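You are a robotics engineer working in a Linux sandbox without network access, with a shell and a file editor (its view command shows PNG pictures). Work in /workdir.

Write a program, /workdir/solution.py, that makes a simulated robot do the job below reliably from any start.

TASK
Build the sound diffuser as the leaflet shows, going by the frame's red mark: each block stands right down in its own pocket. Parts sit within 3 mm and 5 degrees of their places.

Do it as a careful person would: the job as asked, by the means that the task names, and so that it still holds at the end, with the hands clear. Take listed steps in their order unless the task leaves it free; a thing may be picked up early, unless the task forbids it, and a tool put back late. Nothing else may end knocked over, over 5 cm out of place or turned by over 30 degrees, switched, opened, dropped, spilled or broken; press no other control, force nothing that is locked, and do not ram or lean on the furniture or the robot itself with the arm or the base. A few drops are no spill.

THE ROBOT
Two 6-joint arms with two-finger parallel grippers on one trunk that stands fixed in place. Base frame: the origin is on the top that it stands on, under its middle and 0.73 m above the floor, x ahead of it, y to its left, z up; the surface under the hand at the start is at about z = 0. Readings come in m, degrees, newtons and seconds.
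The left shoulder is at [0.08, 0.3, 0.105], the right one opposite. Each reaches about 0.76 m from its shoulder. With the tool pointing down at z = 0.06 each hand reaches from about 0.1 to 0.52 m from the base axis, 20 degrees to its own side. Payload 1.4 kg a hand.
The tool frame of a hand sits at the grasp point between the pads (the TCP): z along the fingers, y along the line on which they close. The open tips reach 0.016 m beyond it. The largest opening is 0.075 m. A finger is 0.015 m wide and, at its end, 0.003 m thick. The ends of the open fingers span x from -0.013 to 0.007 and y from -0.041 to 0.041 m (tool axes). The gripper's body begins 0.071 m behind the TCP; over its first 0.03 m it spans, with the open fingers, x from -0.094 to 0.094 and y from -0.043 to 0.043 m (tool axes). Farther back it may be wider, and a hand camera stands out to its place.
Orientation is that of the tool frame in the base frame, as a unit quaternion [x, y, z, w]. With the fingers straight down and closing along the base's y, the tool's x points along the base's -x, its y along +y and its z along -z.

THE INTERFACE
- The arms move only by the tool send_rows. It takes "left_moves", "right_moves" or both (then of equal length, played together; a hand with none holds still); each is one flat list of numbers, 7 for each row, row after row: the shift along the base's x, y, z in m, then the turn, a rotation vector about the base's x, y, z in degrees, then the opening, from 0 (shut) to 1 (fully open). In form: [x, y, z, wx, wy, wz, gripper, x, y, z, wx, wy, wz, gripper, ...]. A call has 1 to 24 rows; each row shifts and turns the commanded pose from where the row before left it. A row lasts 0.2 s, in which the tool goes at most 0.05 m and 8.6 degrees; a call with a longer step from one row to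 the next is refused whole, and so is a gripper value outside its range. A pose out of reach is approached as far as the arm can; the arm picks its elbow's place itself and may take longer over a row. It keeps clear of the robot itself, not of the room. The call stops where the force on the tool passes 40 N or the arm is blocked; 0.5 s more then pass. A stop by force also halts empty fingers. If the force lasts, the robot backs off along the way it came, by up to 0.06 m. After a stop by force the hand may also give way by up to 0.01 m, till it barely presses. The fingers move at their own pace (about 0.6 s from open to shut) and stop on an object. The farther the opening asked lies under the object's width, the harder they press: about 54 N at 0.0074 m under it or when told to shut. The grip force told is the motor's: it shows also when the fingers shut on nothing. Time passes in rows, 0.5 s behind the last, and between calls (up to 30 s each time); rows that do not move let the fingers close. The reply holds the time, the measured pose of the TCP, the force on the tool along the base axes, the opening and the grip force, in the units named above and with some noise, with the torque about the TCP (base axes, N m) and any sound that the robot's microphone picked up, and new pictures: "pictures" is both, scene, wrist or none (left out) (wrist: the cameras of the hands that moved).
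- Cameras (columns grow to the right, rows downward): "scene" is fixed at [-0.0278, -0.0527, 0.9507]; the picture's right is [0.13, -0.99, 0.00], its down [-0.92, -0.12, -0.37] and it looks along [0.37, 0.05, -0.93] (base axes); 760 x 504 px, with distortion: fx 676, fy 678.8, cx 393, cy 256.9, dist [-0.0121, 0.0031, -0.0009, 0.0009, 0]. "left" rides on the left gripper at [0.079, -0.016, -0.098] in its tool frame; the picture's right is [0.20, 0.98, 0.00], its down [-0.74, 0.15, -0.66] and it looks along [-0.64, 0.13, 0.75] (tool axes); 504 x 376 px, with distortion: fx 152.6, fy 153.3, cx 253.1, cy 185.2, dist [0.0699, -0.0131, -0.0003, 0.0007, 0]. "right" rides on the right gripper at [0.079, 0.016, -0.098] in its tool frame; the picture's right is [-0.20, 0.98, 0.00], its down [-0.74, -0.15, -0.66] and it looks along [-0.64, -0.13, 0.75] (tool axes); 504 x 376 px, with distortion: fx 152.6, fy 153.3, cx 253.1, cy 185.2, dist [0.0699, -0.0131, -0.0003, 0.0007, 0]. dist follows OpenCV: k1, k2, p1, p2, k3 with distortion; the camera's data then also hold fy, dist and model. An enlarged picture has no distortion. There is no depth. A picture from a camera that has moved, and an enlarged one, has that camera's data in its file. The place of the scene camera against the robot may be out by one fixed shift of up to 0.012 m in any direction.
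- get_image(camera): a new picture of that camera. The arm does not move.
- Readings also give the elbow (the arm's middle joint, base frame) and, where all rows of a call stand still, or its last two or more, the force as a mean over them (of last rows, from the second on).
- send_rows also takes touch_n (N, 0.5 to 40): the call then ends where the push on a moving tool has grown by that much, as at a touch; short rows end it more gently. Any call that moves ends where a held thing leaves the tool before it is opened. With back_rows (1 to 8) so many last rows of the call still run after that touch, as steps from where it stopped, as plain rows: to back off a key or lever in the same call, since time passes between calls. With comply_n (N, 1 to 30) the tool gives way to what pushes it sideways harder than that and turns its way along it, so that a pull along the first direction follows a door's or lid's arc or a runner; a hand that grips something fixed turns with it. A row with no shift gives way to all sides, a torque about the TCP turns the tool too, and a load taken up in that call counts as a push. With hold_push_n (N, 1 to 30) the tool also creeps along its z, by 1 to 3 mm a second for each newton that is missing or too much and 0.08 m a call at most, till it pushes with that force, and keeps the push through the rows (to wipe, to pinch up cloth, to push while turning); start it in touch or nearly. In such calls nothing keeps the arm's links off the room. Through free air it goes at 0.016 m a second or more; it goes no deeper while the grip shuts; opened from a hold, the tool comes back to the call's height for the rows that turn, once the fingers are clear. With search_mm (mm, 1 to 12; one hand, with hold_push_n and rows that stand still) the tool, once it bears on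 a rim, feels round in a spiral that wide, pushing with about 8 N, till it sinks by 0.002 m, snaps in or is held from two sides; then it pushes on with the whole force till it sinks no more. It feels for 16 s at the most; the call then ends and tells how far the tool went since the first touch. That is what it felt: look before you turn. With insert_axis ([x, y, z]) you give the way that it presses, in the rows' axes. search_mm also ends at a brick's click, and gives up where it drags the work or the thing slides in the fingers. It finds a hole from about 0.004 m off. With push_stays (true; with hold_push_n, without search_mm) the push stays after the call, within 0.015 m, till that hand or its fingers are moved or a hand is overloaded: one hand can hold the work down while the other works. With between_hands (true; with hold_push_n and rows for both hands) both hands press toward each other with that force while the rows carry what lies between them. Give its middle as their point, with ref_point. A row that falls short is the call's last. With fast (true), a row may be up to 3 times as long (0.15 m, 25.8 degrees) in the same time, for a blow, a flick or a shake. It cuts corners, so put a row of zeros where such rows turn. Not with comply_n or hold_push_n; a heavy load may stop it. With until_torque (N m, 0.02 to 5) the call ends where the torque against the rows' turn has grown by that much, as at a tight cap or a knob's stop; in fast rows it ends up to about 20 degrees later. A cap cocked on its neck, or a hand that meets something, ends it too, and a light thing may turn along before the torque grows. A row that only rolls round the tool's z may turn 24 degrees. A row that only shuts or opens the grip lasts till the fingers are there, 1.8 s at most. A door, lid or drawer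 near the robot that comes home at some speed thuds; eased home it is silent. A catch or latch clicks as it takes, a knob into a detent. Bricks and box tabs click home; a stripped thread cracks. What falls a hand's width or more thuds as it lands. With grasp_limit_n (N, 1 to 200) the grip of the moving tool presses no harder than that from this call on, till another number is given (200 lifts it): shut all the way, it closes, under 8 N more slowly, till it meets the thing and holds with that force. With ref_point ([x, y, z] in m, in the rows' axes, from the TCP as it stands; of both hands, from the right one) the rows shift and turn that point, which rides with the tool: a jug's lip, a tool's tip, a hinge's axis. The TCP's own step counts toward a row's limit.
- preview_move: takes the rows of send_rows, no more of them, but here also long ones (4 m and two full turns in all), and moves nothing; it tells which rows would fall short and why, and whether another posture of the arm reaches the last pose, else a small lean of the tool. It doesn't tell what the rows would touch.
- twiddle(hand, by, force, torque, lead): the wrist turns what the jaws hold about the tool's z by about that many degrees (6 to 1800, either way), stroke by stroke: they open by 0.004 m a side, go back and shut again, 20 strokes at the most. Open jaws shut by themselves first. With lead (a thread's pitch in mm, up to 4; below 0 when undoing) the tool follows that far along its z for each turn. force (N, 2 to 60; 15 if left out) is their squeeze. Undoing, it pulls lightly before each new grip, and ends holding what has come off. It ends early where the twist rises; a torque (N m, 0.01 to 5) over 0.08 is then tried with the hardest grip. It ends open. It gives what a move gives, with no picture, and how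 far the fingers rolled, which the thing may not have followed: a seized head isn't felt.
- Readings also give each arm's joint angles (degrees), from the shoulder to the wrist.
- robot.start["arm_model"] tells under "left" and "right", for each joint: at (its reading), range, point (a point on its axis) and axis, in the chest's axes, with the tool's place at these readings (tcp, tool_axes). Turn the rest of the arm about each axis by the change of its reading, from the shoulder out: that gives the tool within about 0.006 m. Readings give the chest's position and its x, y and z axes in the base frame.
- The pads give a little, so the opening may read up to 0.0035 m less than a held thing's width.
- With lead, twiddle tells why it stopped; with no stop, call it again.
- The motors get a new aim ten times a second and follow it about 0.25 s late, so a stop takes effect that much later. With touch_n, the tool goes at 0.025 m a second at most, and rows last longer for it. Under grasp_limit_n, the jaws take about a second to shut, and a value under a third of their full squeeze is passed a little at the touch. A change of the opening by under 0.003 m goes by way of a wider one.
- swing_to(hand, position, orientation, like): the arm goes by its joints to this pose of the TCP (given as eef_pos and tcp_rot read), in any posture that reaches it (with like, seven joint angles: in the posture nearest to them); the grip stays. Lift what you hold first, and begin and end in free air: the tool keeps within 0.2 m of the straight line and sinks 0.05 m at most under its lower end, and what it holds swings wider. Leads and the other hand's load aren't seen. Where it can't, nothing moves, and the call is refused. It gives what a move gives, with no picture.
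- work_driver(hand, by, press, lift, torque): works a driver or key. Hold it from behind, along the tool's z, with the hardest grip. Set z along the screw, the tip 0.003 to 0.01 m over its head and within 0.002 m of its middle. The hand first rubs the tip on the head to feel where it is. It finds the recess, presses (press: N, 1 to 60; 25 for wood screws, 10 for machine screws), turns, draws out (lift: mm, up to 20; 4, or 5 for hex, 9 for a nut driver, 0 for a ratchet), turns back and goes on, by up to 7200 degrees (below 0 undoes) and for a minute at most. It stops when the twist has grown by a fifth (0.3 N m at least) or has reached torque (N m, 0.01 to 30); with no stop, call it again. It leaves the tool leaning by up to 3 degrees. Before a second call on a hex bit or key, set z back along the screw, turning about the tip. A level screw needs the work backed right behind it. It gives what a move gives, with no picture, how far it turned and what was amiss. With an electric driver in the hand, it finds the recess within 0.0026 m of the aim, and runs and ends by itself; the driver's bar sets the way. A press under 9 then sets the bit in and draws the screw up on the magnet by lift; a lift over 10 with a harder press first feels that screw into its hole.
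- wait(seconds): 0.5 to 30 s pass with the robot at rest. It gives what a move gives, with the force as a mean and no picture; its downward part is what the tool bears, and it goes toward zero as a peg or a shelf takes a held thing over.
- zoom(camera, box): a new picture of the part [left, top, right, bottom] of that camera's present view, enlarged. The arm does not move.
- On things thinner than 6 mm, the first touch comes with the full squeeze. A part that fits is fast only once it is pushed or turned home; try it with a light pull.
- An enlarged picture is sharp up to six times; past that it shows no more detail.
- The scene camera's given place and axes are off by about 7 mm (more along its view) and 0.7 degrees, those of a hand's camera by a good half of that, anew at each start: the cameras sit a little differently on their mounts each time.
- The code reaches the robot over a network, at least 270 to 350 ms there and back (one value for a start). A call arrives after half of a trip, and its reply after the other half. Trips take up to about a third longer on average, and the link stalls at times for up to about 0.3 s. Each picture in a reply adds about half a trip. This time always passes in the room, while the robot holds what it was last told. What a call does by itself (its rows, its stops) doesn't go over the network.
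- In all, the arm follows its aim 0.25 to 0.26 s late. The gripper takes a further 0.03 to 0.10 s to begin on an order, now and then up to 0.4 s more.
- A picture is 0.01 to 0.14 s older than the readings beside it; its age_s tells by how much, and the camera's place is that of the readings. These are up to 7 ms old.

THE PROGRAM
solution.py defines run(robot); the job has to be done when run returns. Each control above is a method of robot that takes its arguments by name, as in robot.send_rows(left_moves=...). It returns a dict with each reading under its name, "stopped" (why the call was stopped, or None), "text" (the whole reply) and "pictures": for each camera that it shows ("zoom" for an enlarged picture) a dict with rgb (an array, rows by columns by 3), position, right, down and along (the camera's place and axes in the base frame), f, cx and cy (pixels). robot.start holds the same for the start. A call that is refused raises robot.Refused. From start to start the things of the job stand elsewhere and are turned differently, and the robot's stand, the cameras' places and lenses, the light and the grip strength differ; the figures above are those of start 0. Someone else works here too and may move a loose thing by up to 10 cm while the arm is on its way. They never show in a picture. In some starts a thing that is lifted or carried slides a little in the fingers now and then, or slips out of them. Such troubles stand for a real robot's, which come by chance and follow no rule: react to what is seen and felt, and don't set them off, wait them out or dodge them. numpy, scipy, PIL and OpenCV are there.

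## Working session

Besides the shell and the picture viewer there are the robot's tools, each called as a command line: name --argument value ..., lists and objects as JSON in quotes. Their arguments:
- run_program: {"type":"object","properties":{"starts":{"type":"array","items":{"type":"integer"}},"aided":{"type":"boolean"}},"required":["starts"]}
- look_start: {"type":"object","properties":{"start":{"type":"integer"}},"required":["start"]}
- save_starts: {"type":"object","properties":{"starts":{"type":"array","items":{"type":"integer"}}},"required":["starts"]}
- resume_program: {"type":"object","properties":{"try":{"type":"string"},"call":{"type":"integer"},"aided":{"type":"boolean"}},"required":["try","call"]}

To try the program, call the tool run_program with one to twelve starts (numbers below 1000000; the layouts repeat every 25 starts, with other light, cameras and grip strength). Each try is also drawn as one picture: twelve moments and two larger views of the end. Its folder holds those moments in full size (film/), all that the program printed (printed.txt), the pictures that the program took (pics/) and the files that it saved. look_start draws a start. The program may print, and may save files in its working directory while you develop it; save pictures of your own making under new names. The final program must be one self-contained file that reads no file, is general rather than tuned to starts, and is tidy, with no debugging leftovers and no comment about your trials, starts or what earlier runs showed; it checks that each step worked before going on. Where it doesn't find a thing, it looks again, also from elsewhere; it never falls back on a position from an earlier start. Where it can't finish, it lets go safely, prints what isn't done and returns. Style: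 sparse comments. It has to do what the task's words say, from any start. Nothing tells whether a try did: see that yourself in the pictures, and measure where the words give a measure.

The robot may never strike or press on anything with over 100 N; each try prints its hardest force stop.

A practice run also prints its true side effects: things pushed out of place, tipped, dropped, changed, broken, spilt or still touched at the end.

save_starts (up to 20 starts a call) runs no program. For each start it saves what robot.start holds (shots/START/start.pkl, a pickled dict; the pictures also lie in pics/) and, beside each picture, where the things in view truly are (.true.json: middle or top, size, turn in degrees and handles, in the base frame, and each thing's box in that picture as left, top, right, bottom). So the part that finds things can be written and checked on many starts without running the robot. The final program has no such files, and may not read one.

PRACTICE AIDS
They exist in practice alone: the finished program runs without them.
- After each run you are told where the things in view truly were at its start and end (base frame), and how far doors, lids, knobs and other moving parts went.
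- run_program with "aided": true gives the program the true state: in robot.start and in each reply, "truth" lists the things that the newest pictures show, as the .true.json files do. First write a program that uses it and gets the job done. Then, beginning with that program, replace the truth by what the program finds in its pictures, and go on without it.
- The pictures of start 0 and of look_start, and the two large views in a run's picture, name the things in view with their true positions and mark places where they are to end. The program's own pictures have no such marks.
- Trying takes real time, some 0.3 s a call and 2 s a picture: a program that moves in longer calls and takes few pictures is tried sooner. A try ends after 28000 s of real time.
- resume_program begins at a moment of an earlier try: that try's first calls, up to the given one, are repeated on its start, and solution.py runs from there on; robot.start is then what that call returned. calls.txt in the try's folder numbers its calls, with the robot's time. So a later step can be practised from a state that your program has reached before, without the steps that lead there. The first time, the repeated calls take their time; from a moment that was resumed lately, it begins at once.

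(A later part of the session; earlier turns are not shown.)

```bash
cd /workdir && ls -la . src && wc -l src/*.py && echo $PYTHONPATH
```

```text
.:
total 112
drwxr-xr-x  8 agent agent  4096 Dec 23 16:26 .
drwxr-xr-x 22 root  root   4096 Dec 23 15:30 ..
-rw-r--r--  1 agent agent  1052 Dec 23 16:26 fake.py
drwxr-xr-x  2 agent agent  4096 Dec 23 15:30 pics
drwxr-xr-x  7 agent agent  4096 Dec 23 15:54 runs
drwxr-xr-x 35 agent agent  4096 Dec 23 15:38 shots
-rw-r--r--  1 agent agent 40635 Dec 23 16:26 solution.py
drwxr-xr-x  2 agent agent  4096 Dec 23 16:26 src
drwxr-xr-x  3 agent agent  4096 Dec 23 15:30 start0
-rw-r--r--  1 agent agent   930 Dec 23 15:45 t1.py
-rw-r--r--  1 agent agent  1128 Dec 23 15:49 t2.py
-rw-r--r--  1 agent agent  2160 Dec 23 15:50 t3.py
-rw-r--r--  1 agent agent  4448 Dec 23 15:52 t4.py
-rw-r--r--  1 agent agent  1132 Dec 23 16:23 t5.py
-rw-r--r--  1 agent agent  1887 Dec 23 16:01 t6.py
drwxr-xr-x  2 agent agent  4096 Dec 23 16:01 tmp
-rw-r--r--  1 agent agent  2923 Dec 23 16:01 tools.py

src:
total 72
drwxr-xr-x 2 agent agent 4096 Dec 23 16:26 .
drwxr-xr-x 8 agent agent 4096 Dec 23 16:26 ..
-rw-r--r-- 1 agent agent 5050 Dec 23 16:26 kin.py
-rw-r--r-- 1 agent agent 7002 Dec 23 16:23 model.py
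-rw-r--r-- 1 agent agent 3479 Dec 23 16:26 move.py
-rw-r--r-- 1 agent agent 1611 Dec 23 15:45 p2.py
-rw-r--r-- 1 agent agent 1140 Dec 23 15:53 p3.py
-rw-r--r-- 1 agent agent 1557 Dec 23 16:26 p4.py
-rw-r--r-- 1 agent agent 7416 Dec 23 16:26 plan.py
-rw-r--r-- 1 agent agent 1797 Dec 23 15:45 probe_base.py
-rw-r--r-- 1 agent agent 8445 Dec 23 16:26 see.py
-rw-r--r-- 1 agent agent 7686 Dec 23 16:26 world.py
  154 src/kin.py
  146 src/model.py
   90 src/move.py
   26 src/p2.py
   18 src/p3.py
   28 src/p4.py
  138 src/plan.py
   33 src/probe_base.py
  159 src/see.py
  177 src/world.py
  969 total
```

```bash
cd /workdir && cat src/kin.py src/model.py
```

```text
import math

import cv2
import numpy as np
from scipy import ndimage
from scipy.spatial.transform import Rotation

RAD = math.pi / 180
HANDS = ("left", "right")
RANDOM = np.random.default_rng(0)


# ---------------------------------------------------------------- poses

def pose(R=None, p=(0, 0, 0)):
    T = np.eye(4)
    if R is not None:
        T[:3, :3] = R
    T[:3, 3] = p
    return T


def inv(T):
    return pose(T[:3, :3].T, -T[:3, :3].T @ T[:3, 3])


def apply(T, pts):
    return np.asarray(pts) @ T[:3, :3].T + T[:3, 3]


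def rot(v):
    return cv2.Rodrigues(np.asarray(v, float))[0]


def rotvec(R):
    v = np.array([R[2, 1] - R[1, 2], R[0, 2] - R[2, 0], R[1, 0] - R[0, 1]]) / 2
    sine, cosine = np.linalg.norm(v), (R[0, 0] + R[1, 1] + R[2, 2] - 1) / 2
    if cosine < -0.9:
        return Rotation.from_matrix(R[:3, :3]).as_rotvec()
    return v * math.atan2(sine, cosine) / max(sine, 1e-15)


def rot_z(a):
    c, s = math.cos(a), math.sin(a)
    return np.array([[c, -s, 0], [s, c, 0], [0, 0, 1.0]])


def rot_y(a):
    c, s = math.cos(a), math.sin(a)
    return np.array([[c, 0, s], [0, 1.0, 0], [-s, 0, c]])


def rot_x(a):
    c, s = math.cos(a), math.sin(a)
    return np.array([[1.0, 0, 0], [0, c, -s], [0, s, c]])


def shifted(T, d):
    return pose(T[:3, :3], T[:3, 3] + d)


def nudged(T, x, about=None):
    """T turned by x[:3] about its own origin, or the given point, and shifted by x[3:]."""
    about = T[:3, 3] if about is None else about
    R = rot(x[:3])
    return pose(R @ T[:3, :3], R @ (T[:3, 3] - about) + about + x[3:])


def nudge_all(T, xs):
    out = np.tile(T, (len(xs), 1, 1))
    out[:, :3, :3] = Rotation.from_rotvec(xs[:, :3]).as_matrix() @ T[:3, :3]
    out[:, :3, 3] += xs[:, 3:]
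    return out


def yaw_of(T):
    return math.atan2(T[1, 0], T[0, 0])


def wrap(a, period=2 * math.pi):
    return (a + period / 2) % period - period / 2


def tool_axes(yaw, lean):
    """Fingers down, closing across the heading yaw, the tips leaning ahead by lean."""
    return rot_z(yaw) @ rot_y(math.pi - lean)


def blend(A, B, t):
    return pose(rot(t * rotvec(B[:3, :3] @ A[:3, :3].T)) @ A[:3, :3], A[:3, 3] + t * (B[:3, 3] - A[:3, 3]))


def apart(A, B):
    return np.linalg.norm(A[:3, 3] - B[:3, 3]), np.linalg.norm(rotvec(A[:3, :3] @ B[:3, :3].T))


# ---------------------------------------------------------------- arm kinematics

class Kinematics:
    """Joints: base yaw, three pitches, the wrist's side tilt and its roll."""
    LOW = np.array([-140, -88, 2, -88, -88, -118]) * RAD
    HIGH = np.array([140, 118, 175, 88, 88, 118]) * RAD

    def __init__(self, model, chest):
        pts = np.array(model["point"]) + chest
        at = np.array(model["at"]) * RAD
        axes = np.array(model["tool_axes"])
        self.base = pts[0, :2]
        self.offset = np.linalg.norm(pts[1, :2] - self.base)
        self.height = pts[1, 2]
        self.upper = np.linalg.norm(pts[3] - pts[1])
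        fore = pts[4] - pts[3]
        self.fore = np.linalg.norm(fore)
        self.bend = math.acos(fore[2] / self.fore) - at[1] - at[3]
        side = np.array(model["axis"][5])
        wrist = pts[5] + side * ((pts[6] - pts[5]) @ side)
        self.neck = np.linalg.norm(wrist - pts[4])
        self.tcp = axes @ (np.array(model["tcp"]) + chest - wrist) * [1, 0, 1]

    def links(self, q):
        """Shoulder, elbow, the forearm's end and the wrist's centre."""
        angles = (q[1], q[1] + q[2] + self.bend, q[1] + q[2] + q[3])
        r, z = [self.offset], [self.height]
        for length, a in zip((self.upper, self.fore, self.neck), angles):
            r.append(r[-1] + length * math.sin(a))
            z.append(z[-1] + length * math.cos(a))
        r = np.array(r)
        return np.c_[self.base[0] + r * math.cos(q[0]), self.base[1] + r * math.sin(q[0]), z]

    def forward(self, q):
        R = rot_z(q[0]) @ rot_y(q[1] + q[2] + q[3]) @ rot_x(q[4]) @ rot_z(q[5])
        return pose(R, self.links(q)[3] + R @ self.tcp)

    def inverse(self, T):
        R = T[:3, :3]
        w = T[:3, 3] - R @ self.tcp
        dx, dy = w[0] - self.base[0], w[1] - self.base[1]
        yaw = math.atan2(dy, dx)
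        M = rot_z(-yaw) @ R
        pitch = math.atan2(M[0, 2], M[2, 2]) % (2 * math.pi)
        r = math.hypot(dx, dy) - self.offset - self.neck * math.sin(pitch)
        z = w[2] - self.height - self.neck * math.cos(pitch)
        c = (r * r + z * z - self.upper ** 2 - self.fore ** 2) / (2 * self.upper * self.fore)
        if abs(c) > 1:
            return None
        elbow = math.acos(c)
        lift = math.atan2(r, z) - math.atan2(self.fore * math.sin(elbow), self.upper + self.fore * c)
        elbow -= self.bend
        return np.array([yaw, lift, elbow, pitch - lift - elbow,
                         -math.asin(min(1, max(-1, M[1, 2]))), math.atan2(M[1, 0], M[1, 1])])

    def room(self, q):
        """The least room that any joint has left; the elbow is kept from straightening."""
        return min((q - self.LOW).min(), (self.HIGH - q).min(), q[2] + self.bend - 12 * RAD)


# ---------------------------------------------------------------- the parts

SIDE = 0.042
LENGTHS = (0.030, 0.055, 0.080, 0.105)
NAMES = ("short", "medium", "long", "extra long")
CREAM, TEAL, ORANGE, BROWN, BLACK, RED, STRIP, PAPER, TABLE = range(9)
# The leaflet's view from above: the far row first, left to right, the red mark nearest.
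PATTERN = ((ORANGE, CREAM, BROWN, TEAL),
           (BROWN, TEAL, ORANGE, CREAM),
           (CREAM, BROWN, TEAL, ORANGE),
           (TEAL, ORANGE, CREAM, BROWN))
PITCH, WALL, INNER, OUTER = 0.0465, 0.003, 0.0915, 0.1035
FLOOR, RIM, MARK = 0.020, 0.032, 0.0465
AXES = np.eye(3)


class Shape:
    """Solid boxes, and points on edges and faces with the colour that each should show."""

    def __init__(self, boxes, edges, faces):
        self.boxes = np.array(boxes, float)
        self.at, self.along, self.n1, self.n2, self.colour, self.crease, self.line = map(np.array, zip(*edges))
        self.face_at, self.face_normal, self.face_colour = map(np.array, zip(*faces))
        self.radius = np.linalg.norm(self.boxes, axis=2).max()


def block_shape(kind, spacing):
    half = np.array([SIDE, SIDE, LENGTHS[kind]]) / 2
    edges, faces, line = [], [], 0
    for k in range(3):
        a, b = AXES[k - 1], AXES[k - 2]
        n = max(2, round(2 * half[k] / spacing))
        for s, t in ((1, 1), (1, -1), (-1, 1), (-1, -1)):
            line += 1
            for u in (np.arange(n) + 0.5) / n * 2 - 1:
                edges.append(((s * a + t * b + 0.9 * u * AXES[k]) * half, AXES[k], s * a, t * b, kind, True, line))
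            for side in (1, -1):
                faces.append(((0.55 * (s * a + t * b) + side * AXES[k]) * half, side * AXES[k], kind))
    return Shape([[-half, half]], edges, faces)


def frame_shape(per_pocket):
    """The origin is on the table under the middle; the red mark is on the -x side."""
    up = AXES[2]
    boxes, edges, faces, line = [[[-OUTER, -OUTER, 0], [OUTER, OUTER, FLOOR]]], [], [], 0
    steps = ((np.arange(per_pocket) + 0.5) / per_pocket - 0.5) * 0.8
    spots = [(j - 1.5 + t) * PITCH for j in range(4) for t in steps]
    for a, b in ((AXES[0], AXES[1]), (AXES[1], AXES[0])):
        for k in (-1, 0, 1):
            middle, half = a * k * PITCH, a * WALL / 2 + b * INNER
            boxes.append([middle - half, middle + half + up * RIM])
            faces += [(middle + b * t + up * RIM, up, STRIP) for t in spots[::2]]
            for s in (1, -1):
                for z, n2 in ((RIM, up), (FLOOR, -up)):
                    line += 1
                    edges += [(middle + a * s * WALL / 2 + b * t + up * z, b, a * s, n2, STRIP, False, line)
                              for t in spots]
        for s in (1, -1):
            middle, half = a * s * (INNER + OUTER) / 2, a * (OUTER - INNER) / 2 + b * OUTER
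            boxes.append([middle - half, middle + half + up * RIM])
            line += 2
            for t in spots:
                marked = a[0] * s < 0 and abs(t) < MARK
                edges.append((a * s * OUTER + b * t + up * RIM, b, a * s, up, RED if marked else BLACK, False, line))
                edges.append((a * s * OUTER + b * t, b, a * s, -up, BLACK, False, line - 1))
                faces.append((middle + b * t + up * RIM, up, RED if marked else BLACK))
    faces += [(np.array([(i - 1.5) * PITCH, (j - 1.5) * PITCH, FLOOR]), up, BLACK)
              for i in range(4) for j in range(4)]
    return Shape(boxes, edges, faces)


def leaflet_shape():
    """An A3 sheet: x out of its back, z up its face from the middle of its lower edge."""
    x, y, z = AXES
    edges, faces = [], []
    sides = ((0 * z, y, 0.21, -z), (0.297 * z, y, 0.21, z),
             (0.21 * y + 0.1485 * z, z, 0.1485, y), (-0.21 * y + 0.1485 * z, z, 0.1485, -y))
    for line, (middle, along, half, out) in enumerate(sides):
        for t in np.linspace(-0.92, 0.92, 12):
            edges.append((middle + t * half * along, along, -x, out, PAPER, True, line))
            faces.append((middle + t * half * along - 0.012 * out, -x, PAPER))
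    faces += [(t * y - 0.006 * z - 0.012 * x, z, TABLE) for t in np.linspace(-0.19, 0.19, 16)]
    return Shape([[[0, -0.21, 0], [0.15, 0.21, 0.297]]], edges, faces)


FRAME, LEAFLET = 4, 5
LEAFLET_LEAN = 30 * RAD
FINE = [block_shape(k, 0.004) for k in range(4)] + [frame_shape(5), leaflet_shape()]
COARSE = [block_shape(k, 0.012) for k in range(4)] + [frame_shape(2), leaflet_shape()]


def pocket_pose(row, col):
    """Where the block of this pocket stands, in the frame's axes."""
    return pose(None, [(1.5 - row) * PITCH, (1.5 - col) * PITCH, FLOOR + LENGTHS[PATTERN[row][col]] / 2])


def hidden_by(boxes, T, eye, pts):
    """Which points have one of the boxes between them and the eye."""
    p = (pts - T[:3, 3]) @ T[:3, :3]
    ray = (eye - T[:3, 3]) @ T[:3, :3] - p
    ray = np.where(np.abs(ray) < 1e-9, 1e-9, ray)[:, None]
    a = (boxes[:, 0] + 2e-4 - p[:, None]) / ray
    b = (boxes[:, 1] - 2e-4 - p[:, None]) / ray
    enter, leave = np.minimum(a, b).max(2), np.maximum(a, b).min(2)
    return ((enter < leave) & (leave > 0) & (enter < 1)).any(1)


# ---------------------------------------------------------------- the hand's shape, in tool axes

OPENING = 0.075
# A finger's cross-sections: z, its edge ahead, its edge toward the camera, its thickness.
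FINGER = np.array([[0.016, -0.009, 0.006, 0.003], [0.0, -0.019, 0.007, 0.006], [-0.025, -0.043, 0.007, 0.012],
                   [-0.040, -0.062, 0.007, 0.018], [-0.056, -0.099, 0.007, 0.024], [-0.071, -0.099, 0.007, 0.024]])


def finger_corners(gap, side):
    return np.array([[x, side * (gap / 2 + y), z] for z, x0, x1, thick in FINGER
                     for x in (x0, x1) for y in (0, thick)])


def hand_points(hand, gap):
    """Points on the hand's skin, each with a radius."""
    pts = []
    for z in (0.016, 0.01, 0.004, -0.003, -0.01, -0.018, -0.026, -0.034, -0.042, -0.049, -0.056, -0.07):
        x0, x1, thick = (np.interp(-z, -FINGER[:, 0], FINGER[:, k]) for k in (1, 2, 3))
        for x in np.linspace(x0, x1, 2 if z > -0.02 else 3 if z > -0.05 else 6):
            pts += [(x, s * (gap / 2 + y), z, 0) for s in (1, -1) for y in (0, thick)]
    pts += [(x, y, -0.083, 0.012) for x in (-0.086, -0.058, -0.031, -0.004) for y in (-0.033, 0, 0.033)]
    pts += [(-0.05, 0, -0.105, 0.042), (-0.044, 0, -0.145, 0.034)]
    y = -0.018 if hand == "left" else 0.018
    pts += [(0.089, y, -0.109, 0.018)] + [(0.089 - t, y * (1 - 7 * t), -0.109 - 0.13 * t, 0.008) for t in (0.03, 0.06)]
    return np.array(pts)


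def block_points(kind):
    half = np.array([SIDE, SIDE, LENGTHS[kind]]) / 2
    return np.r_[COARSE[kind].at, CORNERS * half]


def box_distance(pts, T, box):
    """Signed distances of points from a box."""
    d = np.abs((pts - T[:3, 3]) @ T[:3, :3] - (box[0] + box[1]) / 2) - (box[1] - box[0]) / 2
    return np.sqrt((np.maximum(d, 0) ** 2).sum(-1)) + np.minimum(d.max(-1), 0)
```

```bash
cd /workdir && cat src/see.py src/world.py
```

```text
# ---------------------------------------------------------------- pictures

TURNS = 8


def camera_pose(pic):
    axes = np.c_[pic["right"], pic["down"], pic["along"]]
    return pose(Rotation.from_matrix(axes).as_matrix(), pic["position"])


class Picture:
    """An undistorted picture; T is the camera's pose as far as it is known."""

    def __init__(self, pic, camera, reading=None, tool=None, gap=None):
        self.camera, self.reading = camera, reading
        self.told = self.T = camera_pose(pic)
        self.f, self.centre = pic["f"], np.array([pic["cx"], pic["cy"]])
        rgb = np.asarray(pic["rgb"], np.uint8)
        self.size = np.array(rgb.shape[1::-1])
        usable = np.ones(rgb.shape[:2], np.uint8)
        if pic.get("dist") is not None:
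            lens = np.array([[self.f, 0, pic["cx"]], [0, pic.get("fy", self.f), pic["cy"]], [0, 0, 1]])
            ideal = lens.copy()
            ideal[1, 1] = self.f
            maps = cv2.initUndistortRectifyMap(lens, np.array(pic["dist"], float), None, ideal,
                                               rgb.shape[1::-1], cv2.CV_32FC1)
            rgb = cv2.remap(rgb, *maps, cv2.INTER_CUBIC, borderMode=cv2.BORDER_REPLICATE)
            usable = cv2.remap(usable, *maps, cv2.INTER_NEAREST)
        self.rgb = rgb
        self.inside = cv2.erode(usable, np.ones((5, 5), np.uint8), borderValue=0) > 0
        self.usable = self.inside if tool is None else self.inside & ~self.hand_mask(self.T @ tool, gap)
        self.linear = cv2.GaussianBlur((rgb.astype(np.float32) / 255) ** 2.2, (0, 0), 0.7)
        self.log = np.log(cv2.GaussianBlur(rgb.astype(np.float32), (0, 0), 0.9) + 12)
        self._edges = None

    def hand_mask(self, tool, gap):
        mask = np.zeros(self.size[::-1], np.uint8)
        parts = [finger_corners(gap, s)[k:k + 8] for s in (1, -1) for k in range(0, 20, 4)]
        parts.append(CORNERS * [0.052, 0.064, 0.02] + [-0.046, 0, -0.085])
        parts.append(CORNERS * [0.03, 0.03, 0.03] + [-0.044, 0, -0.12])
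        for part in parts:
            px = self.project(apply(tool, part))[0]
            cv2.fillConvexPoly(mask, cv2.convexHull(np.clip(px, -5e3, 5e3).astype(np.int32)), 1)
        return cv2.distanceTransform(1 - mask, cv2.DIST_L2, 3) < 0.025 * self.f

    def project(self, pts):
        """Pixels and depths of points of the base frame."""
        c = (pts - self.T[:3, 3]) @ self.T[:3, :3]
        depth = np.maximum(c[..., 2], 1e-3)
        return c[..., :2] * (self.f / depth[..., None]) + self.centre, depth

    def cells(self, px):
        px = np.clip(px + 0.5, 0, self.size - 1).astype(np.int32)
        return px[..., 1], px[..., 0]

    def flow(self, px, depth, direction):
        """How a point's pixel moves when the point goes along the direction."""
        d = direction @ self.T[:3, :3]
        return (self.f * d[..., :2] - (px - self.centre) * d[..., 2:]) / depth[..., None]

    def edges(self):
        """Edge strength from 0 to 1 for each direction: sharp, and widened twice."""
        if self._edges is None:
            mix = cv2.transform(self.log, EDGE_MIX)
            gx, gy = cv2.Sobel(mix, -1, 1, 0) / 8, cv2.Sobel(mix, -1, 0, 1) / 8
            xx, yy, xy = (gx * gx).sum(2), (gy * gy).sum(2), (gx * gy).sum(2)
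            xx, yy, xy = (cv2.GaussianBlur(m, (0, 0), 0.7) for m in (xx, yy, xy))
            span = np.hypot(xx - yy, 2 * xy) + 1e-9
            size = np.sqrt(span)
            strength = np.clip(size / 0.05 - 0.25, 0, 1) * size / cv2.dilate(size, np.ones((3, 3), np.uint8))
            maps = []
            for k in range(TURNS):
                a = 2 * math.pi * k / TURNS
                agree = (-(xx - yy) * math.cos(a) - 2 * xy * math.sin(a)) / span
                maps.append((strength * np.clip(3 * agree - 1.6, 0, 1)).astype(np.float32))
            self._edges = [np.array(maps)]
            for width in (5, 9):
                disc = cv2.getStructuringElement(cv2.MORPH_ELLIPSE, (width, width))
                self._edges.append(np.array([cv2.GaussianBlur(cv2.dilate(m, disc), (0, 0), width / 4) for m in maps]))
        return self._edges

    def edge_support(self, shape, poses, blur):
        """For many poses at once: the edge strength under each edge point, and whether it can be seen."""
        R, p = poses[:, :3, :3].transpose(0, 2, 1), poses[:, None, :3, 3]
        eye = (self.T[:3, 3] - p) @ poses[:, :3, :3] - shape.at
        front1, front2 = (eye * shape.n1).sum(2) > 0, (eye * shape.n2).sum(2) > 0
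        px, depth = self.project(shape.at @ R + p)
        cells = self.cells(px)
        tangent = self.flow(px, depth, shape.along @ R)
        turn = np.rint(np.arctan2(tangent[..., 1], tangent[..., 0]) * TURNS / math.pi).astype(int) % TURNS
        seen = ((front1 ^ front2) + 0.5 * (front1 & front2 & shape.crease)) * self.usable[cells]
        return self.edges()[blur][(turn,) + cells], seen

    def measure(self, shape, T, solids, reach, held=False):
        """Finds the shape's edges near where they are expected: points, image normals, offsets, weights."""
        eye = apply(inv(T), self.T[:3, 3]) - shape.at
        eye /= np.linalg.norm(eye, axis=1)[:, None]
        f1, f2 = (eye * shape.n1).sum(1), (eye * shape.n2).sum(1)
        outline = (f1 * f2 < 0) & (np.maximum(f1, f2) > 0.03)
        crease = (np.minimum(f1, f2) > 0.12) & shape.crease
        pts = apply(T, shape.at)
        px, depth = self.project(pts)
        use = (outline | crease) & (self.inside if held else self.usable)[self.cells(px)] & (depth > 0.02)
        for boxes, S in solids:
            i = np.flatnonzero(use)
            use[i] = ~hidden_by(boxes, S, self.T[:3, 3], pts[i])
        i = np.flatnonzero(use)
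        if len(i) < 4:
            return None
        pts, px, depth = pts[i], px[i], depth[i]
        tangent = self.flow(px, depth, shape.along[i] @ T[:3, :3].T)
        length = np.linalg.norm(tangent, axis=1)
        tangent /= length[:, None] + 1e-9
        normal = tangent[:, ::-1] * [1, -1]
        outward = self.flow(px, depth, (shape.n1[i] + shape.n2[i]) @ T[:3, :3].T)
        normal *= np.where((outward * normal).sum(1) < 0, -1, 1)[:, None]

        steps = np.arange(-2 * math.ceil(reach) - 6, 2 * math.ceil(reach) + 7) / 2
        line = px[:, None] + normal[:, None] * steps[:, None]

        def profile(image):
            return sum(cv2.remap(image, (line + k * tangent[:, None]).astype(np.float32), None, cv2.INTER_LINEAR,
                                 borderMode=cv2.BORDER_REPLICATE) for k in (-1.5, 0, 1.5)) / 3

        logs, linear = profile(self.log), profile(self.linear)
        change = (logs[:, 2:] - logs[:, :-2]) @ EDGE_MIX.T
        size = np.linalg.norm(change, axis=2)
        colour = shape.colour[i]
        size[(colour == STRIP)[:, None] & (change[..., 0] > 0)] = 0
        size[(colour == BLACK)[:, None] & (change[..., 0] < 0)] = 0
        peak = np.zeros_like(size)
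        peak[:, 4:-4] = size[:, 4:-4] * (size[:, 4:-4] >= np.maximum(size[:, 3:-5], size[:, 5:-3]))
        merit = peak / (peak + 0.08) * np.exp(-0.5 * (steps[1:-1] / (0.7 * reach)) ** 2)
        k = np.clip(merit.argmax(1), 4, size.shape[1] - 5)
        rows = np.arange(len(i))[:, None]
        strength = peak[rows[:, 0], k]

        # The edge lies where the light, not its logarithm, changes fastest.
        near = k[:, None] + np.arange(-4, 5)
        slope = (linear[:, 2:] - linear[:, :-2])[rows, near]
        scale = linear[rows, near + 1].mean(1, keepdims=True) + 0.004
        way = slope[:, 4:5] / scale
        slope = (slope / scale * way).sum(2)
        j = slope[:, 1:-1].argmax(1)[:, None] + 1
        before, top, after = slope[rows, j + [-1, 0, 1]].T
        offset = steps[1:-1][near[rows, j][:, 0]] + 0.25 * np.clip(
            (before - after) / np.minimum(before - 2 * top + after, -1e-12), -1, 1)

        weight = np.clip(strength / 0.04 - 0.4, 0, 1) * np.where(outline[i], 1, 0.6)
        weight *= np.minimum(1, length * 0.004 / 3)
        ray = np.c_[normal * self.f, -(normal * (px - self.centre)).sum(1)] / depth[:, None]
        return {"at": pts, "px": px, "normal": normal, "pull": ray @ self.T[:3, :3].T, "offset": offset,
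                "weight": weight, "line": shape.line[i], "outline": outline[i]}


# Brightness, red against green and green against blue, weighted by how much each tells of an edge.
EDGE_MIX = np.array([[0.33, 0.45, 0.22], [1.2, -1.2, 0], [0, 0.7, -0.7]], np.float32)


# ---------------------------------------------------------------- what is known

def spread(degrees, mm):
    return np.r_[np.broadcast_to(degrees, 3) * RAD, np.broadcast_to(mm, 3) / 1000]


SLACK = spread(0.25, 0.9)


class Thing:
    """T is the pose in the axes of the parent: the room, a hand's name or the frame."""

    def __init__(self, kind, index):
        self.kind, self.index = kind, index
        self.T, self.parent, self.pocket = np.eye(4), None, None
        self.known = False
        self.doubt = 0


class World:
    """A Kalman filter over the arms' and cameras' errors and the poses of all things."""

    def __init__(self, start):
        self.kin = {h: Kinematics(start["arm_model"][h], np.array(start["chest position"])) for h in HANDS}
        self.reading = {h: read_pose(start, h) for h in HANDS}
        self.eye = {h: inv(self.reading[h]) @ camera_pose(start["pictures"][h]) for h in HANDS}
        self.size = 0
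        self.joints, self.base, self.mount, self.slack = ({h: self.claim(n) for h in HANDS} for n in (5, 6, 6, 6))
        self.mount["scene"] = self.claim(6)
        self.frame = Thing(FRAME, self.claim(6))
        self.blocks = [Thing(kind, self.claim(6)) for kind in range(4) for _ in range(4)]
        self.leaflets = []
        self.x, self.P = np.zeros(self.size), np.zeros((self.size, self.size))
        self.distrust_arms()

    def claim(self, n):
        self.size += n
        return np.arange(self.size - n, self.size)

    def restart(self, index, sigma):
        self.P[index], self.P[:, index] = 0, 0
        self.P[index, index] = np.square(sigma)

    def loosen(self, thing, sigma):
        self.P[thing.index, thing.index] += np.square(sigma)

    def distrust_arms(self):
        self.restart(self.mount["scene"], spread(0.8, 10))
        for h in HANDS:
            self.restart(self.joints[h], np.array([0.5, 0.7, 2.5, 2.5, 2.2]) * RAD)
            self.restart(self.base[h], spread(0.8, [9, 7, 6]))
            self.restart(self.mount[h], spread(0.45, [3, 3, 5]))

    def set(self, thing, T, sigma, parent=None):
        thing.T, thing.parent, thing.known, thing.doubt = T, parent, True, 0
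        self.x[thing.index] = 0
        self.restart(thing.index, sigma)

    def things(self):
        return [t for t in [self.frame] + self.blocks if t.known]

    def foot(self, hand):
        return np.r_[self.kin[hand].base, 0]

    def tool_at(self, hand, q):
        """The true pose of the tool at these motor angles."""
        T = self.kin[hand].forward(q + np.r_[0, self.x[self.joints[hand]]])
        return nudged(T, self.x[self.base[hand]], self.foot(hand))

    def angles(self, hand, T, room=2 * RAD):
        """The motor angles that bring the tool to T, or None."""
        kin = self.kin[hand]
        q = kin.inverse(inv(nudged(np.eye(4), self.x[self.base[hand]], self.foot(hand))) @ T)
        if q is None:
            return None
        q[1:] -= self.x[self.joints[hand]]
        return q if kin.room(q) >= room else None

    def tool(self, hand, reading=None):
        q = self.kin[hand].inverse(self.reading[hand] if reading is None else reading)
        return nudged(self.tool_at(hand, q), self.x[self.slack[hand]])

    def mounted(self, hand):
        return self.eye[hand] @ nudged(np.eye(4), self.x[self.mount[hand]])

    def camera(self, pic):
        if pic.camera == "scene":
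            return nudged(pic.told, self.x[self.mount["scene"]])
        return self.tool(pic.camera, pic.reading) @ self.mounted(pic.camera)

    def local(self, thing):
        return nudged(thing.T, self.x[thing.index])

    def pose(self, thing):
        if thing.parent is None:
            return self.local(thing)
        return (self.tool(thing.parent) if thing.parent in HANDS else self.pose(thing.parent)) @ self.local(thing)

    def depends(self, item):
        """The entries of the state that a hand, the scene camera or a thing hangs on."""
        if item is None:
            return np.zeros(0, int)
        if item in HANDS:
            return np.r_[self.joints[item], self.base[item], self.slack[item], self.mount[item]]
        return self.mount[item] if item == "scene" else np.r_[item.index, self.depends(item.parent)]

    def twists(self, where, index):
        """How the pose where() turns and shifts with each entry of the state."""
        back, out = inv(where()), np.zeros((6, self.size))
        for i in index:
            self.x[i] += 1e-6
            D = where() @ back
            self.x[i] -= 1e-6
            out[:, i] = np.r_[D[2, 1], D[0, 2], D[1, 0], D[:3, 3]] / 1e-6
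        return out

    def against_camera(self, pic, things):
        camera = self.twists(lambda: self.camera(pic), self.depends(pic.camera))
        return {t: self.twists(lambda: self.pose(t), self.depends(t)) - camera for t in things}

    def solids(self, without=()):
        return [(FINE[t.kind].boxes, self.pose(t)) for t in self.things() if t not in without]

    def begin(self, pic):
        """Forgets the play of the joints at the last posture and aims the picture."""
        if pic.camera in HANDS:
            self.x[self.slack[pic.camera]] = 0
            self.restart(self.slack[pic.camera], SLACK)
        pic.T = self.camera(pic)

    def settle(self, pic, thing, rounds=5, count=400):
        """Searches the whole doubt about the thing's pose in this picture for the best match."""
        A = self.against_camera(pic, [thing])[thing]
        T = self.pose(thing)
        A[3:] += np.cross(A[:3].T, T[:3, 3]).T
        S = A @ self.P @ A.T + np.eye(6) * 1e-10
        root = np.linalg.cholesky(S)
        z = np.r_[np.zeros((1, 6)), RANDOM.normal(size=(count, 6)) * 1.3]
        for k in range(rounds):
            score = pic.match(thing.kind, nudge_all(T, z @ root.T), 2 if k < 2 else 1)[0] - 0.002 * (z * z).sum(1)
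            best = z[np.argsort(-score)[:8]]
            z = np.r_[best, np.repeat(best, 20, 0) + RANDOM.normal(size=(160, 6)) * 0.5 * 0.65 ** k]
        return self.P @ A.T @ np.linalg.solve(S, root @ best[0])

    def adjust(self, pic, things, first=None, reaches=(3, 3, 2, 1.5, 1.5)):
        """Fits the state to the picture's edges. Tells for each thing how well it fits and how much of it shows."""
        prior = self.x.copy()
        if first is not None:
            self.x += first
        pic.T = self.camera(pic)
        things = [t for t in things if pic.may_show(self.pose(t), FINE[t.kind].radius)]
        links, report, P = self.against_camera(pic, things), {}, self.P
        for k, reach in enumerate(reaches):
            H, g, solids = np.zeros_like(self.P), np.zeros(self.size), self.solids()
            for t in things:
                m = pic.measure(t.kind, self.pose(t), solids, reach, t.parent == pic.camera)
                if m is None:
                    continue
                report[t] = (agreement(m), m["shown"])
                if k >= 2 and report[t][0] < 0.4:
                    continue
                rows = np.c_[np.cross(m["at"], m["pull"]), m["pull"]]
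                w = m["weight"] / (1 + (m["offset"] / (0.4 * reach)) ** 2) ** 1.5
                w /= 0.5 ** 2 * np.maximum(1, np.bincount(m["line"], m["weight"])[m["line"]] / 3)
                H += links[t].T @ (rows.T * w @ rows) @ links[t]
                g += links[t].T @ (rows.T @ (w * m["offset"]))
            P = np.linalg.solve(np.eye(self.size) + self.P @ H, self.P)
            self.x = prior + P @ (g + H @ (self.x - prior))
            pic.T = self.camera(pic)
        self.P = (P + P.T) / 2
        return report


def read_pose(reply, hand):
    return pose(Rotation.from_quat(reply[hand + "_tcp_rot"]).as_matrix(), reply[hand + "_eef_pos"])
```

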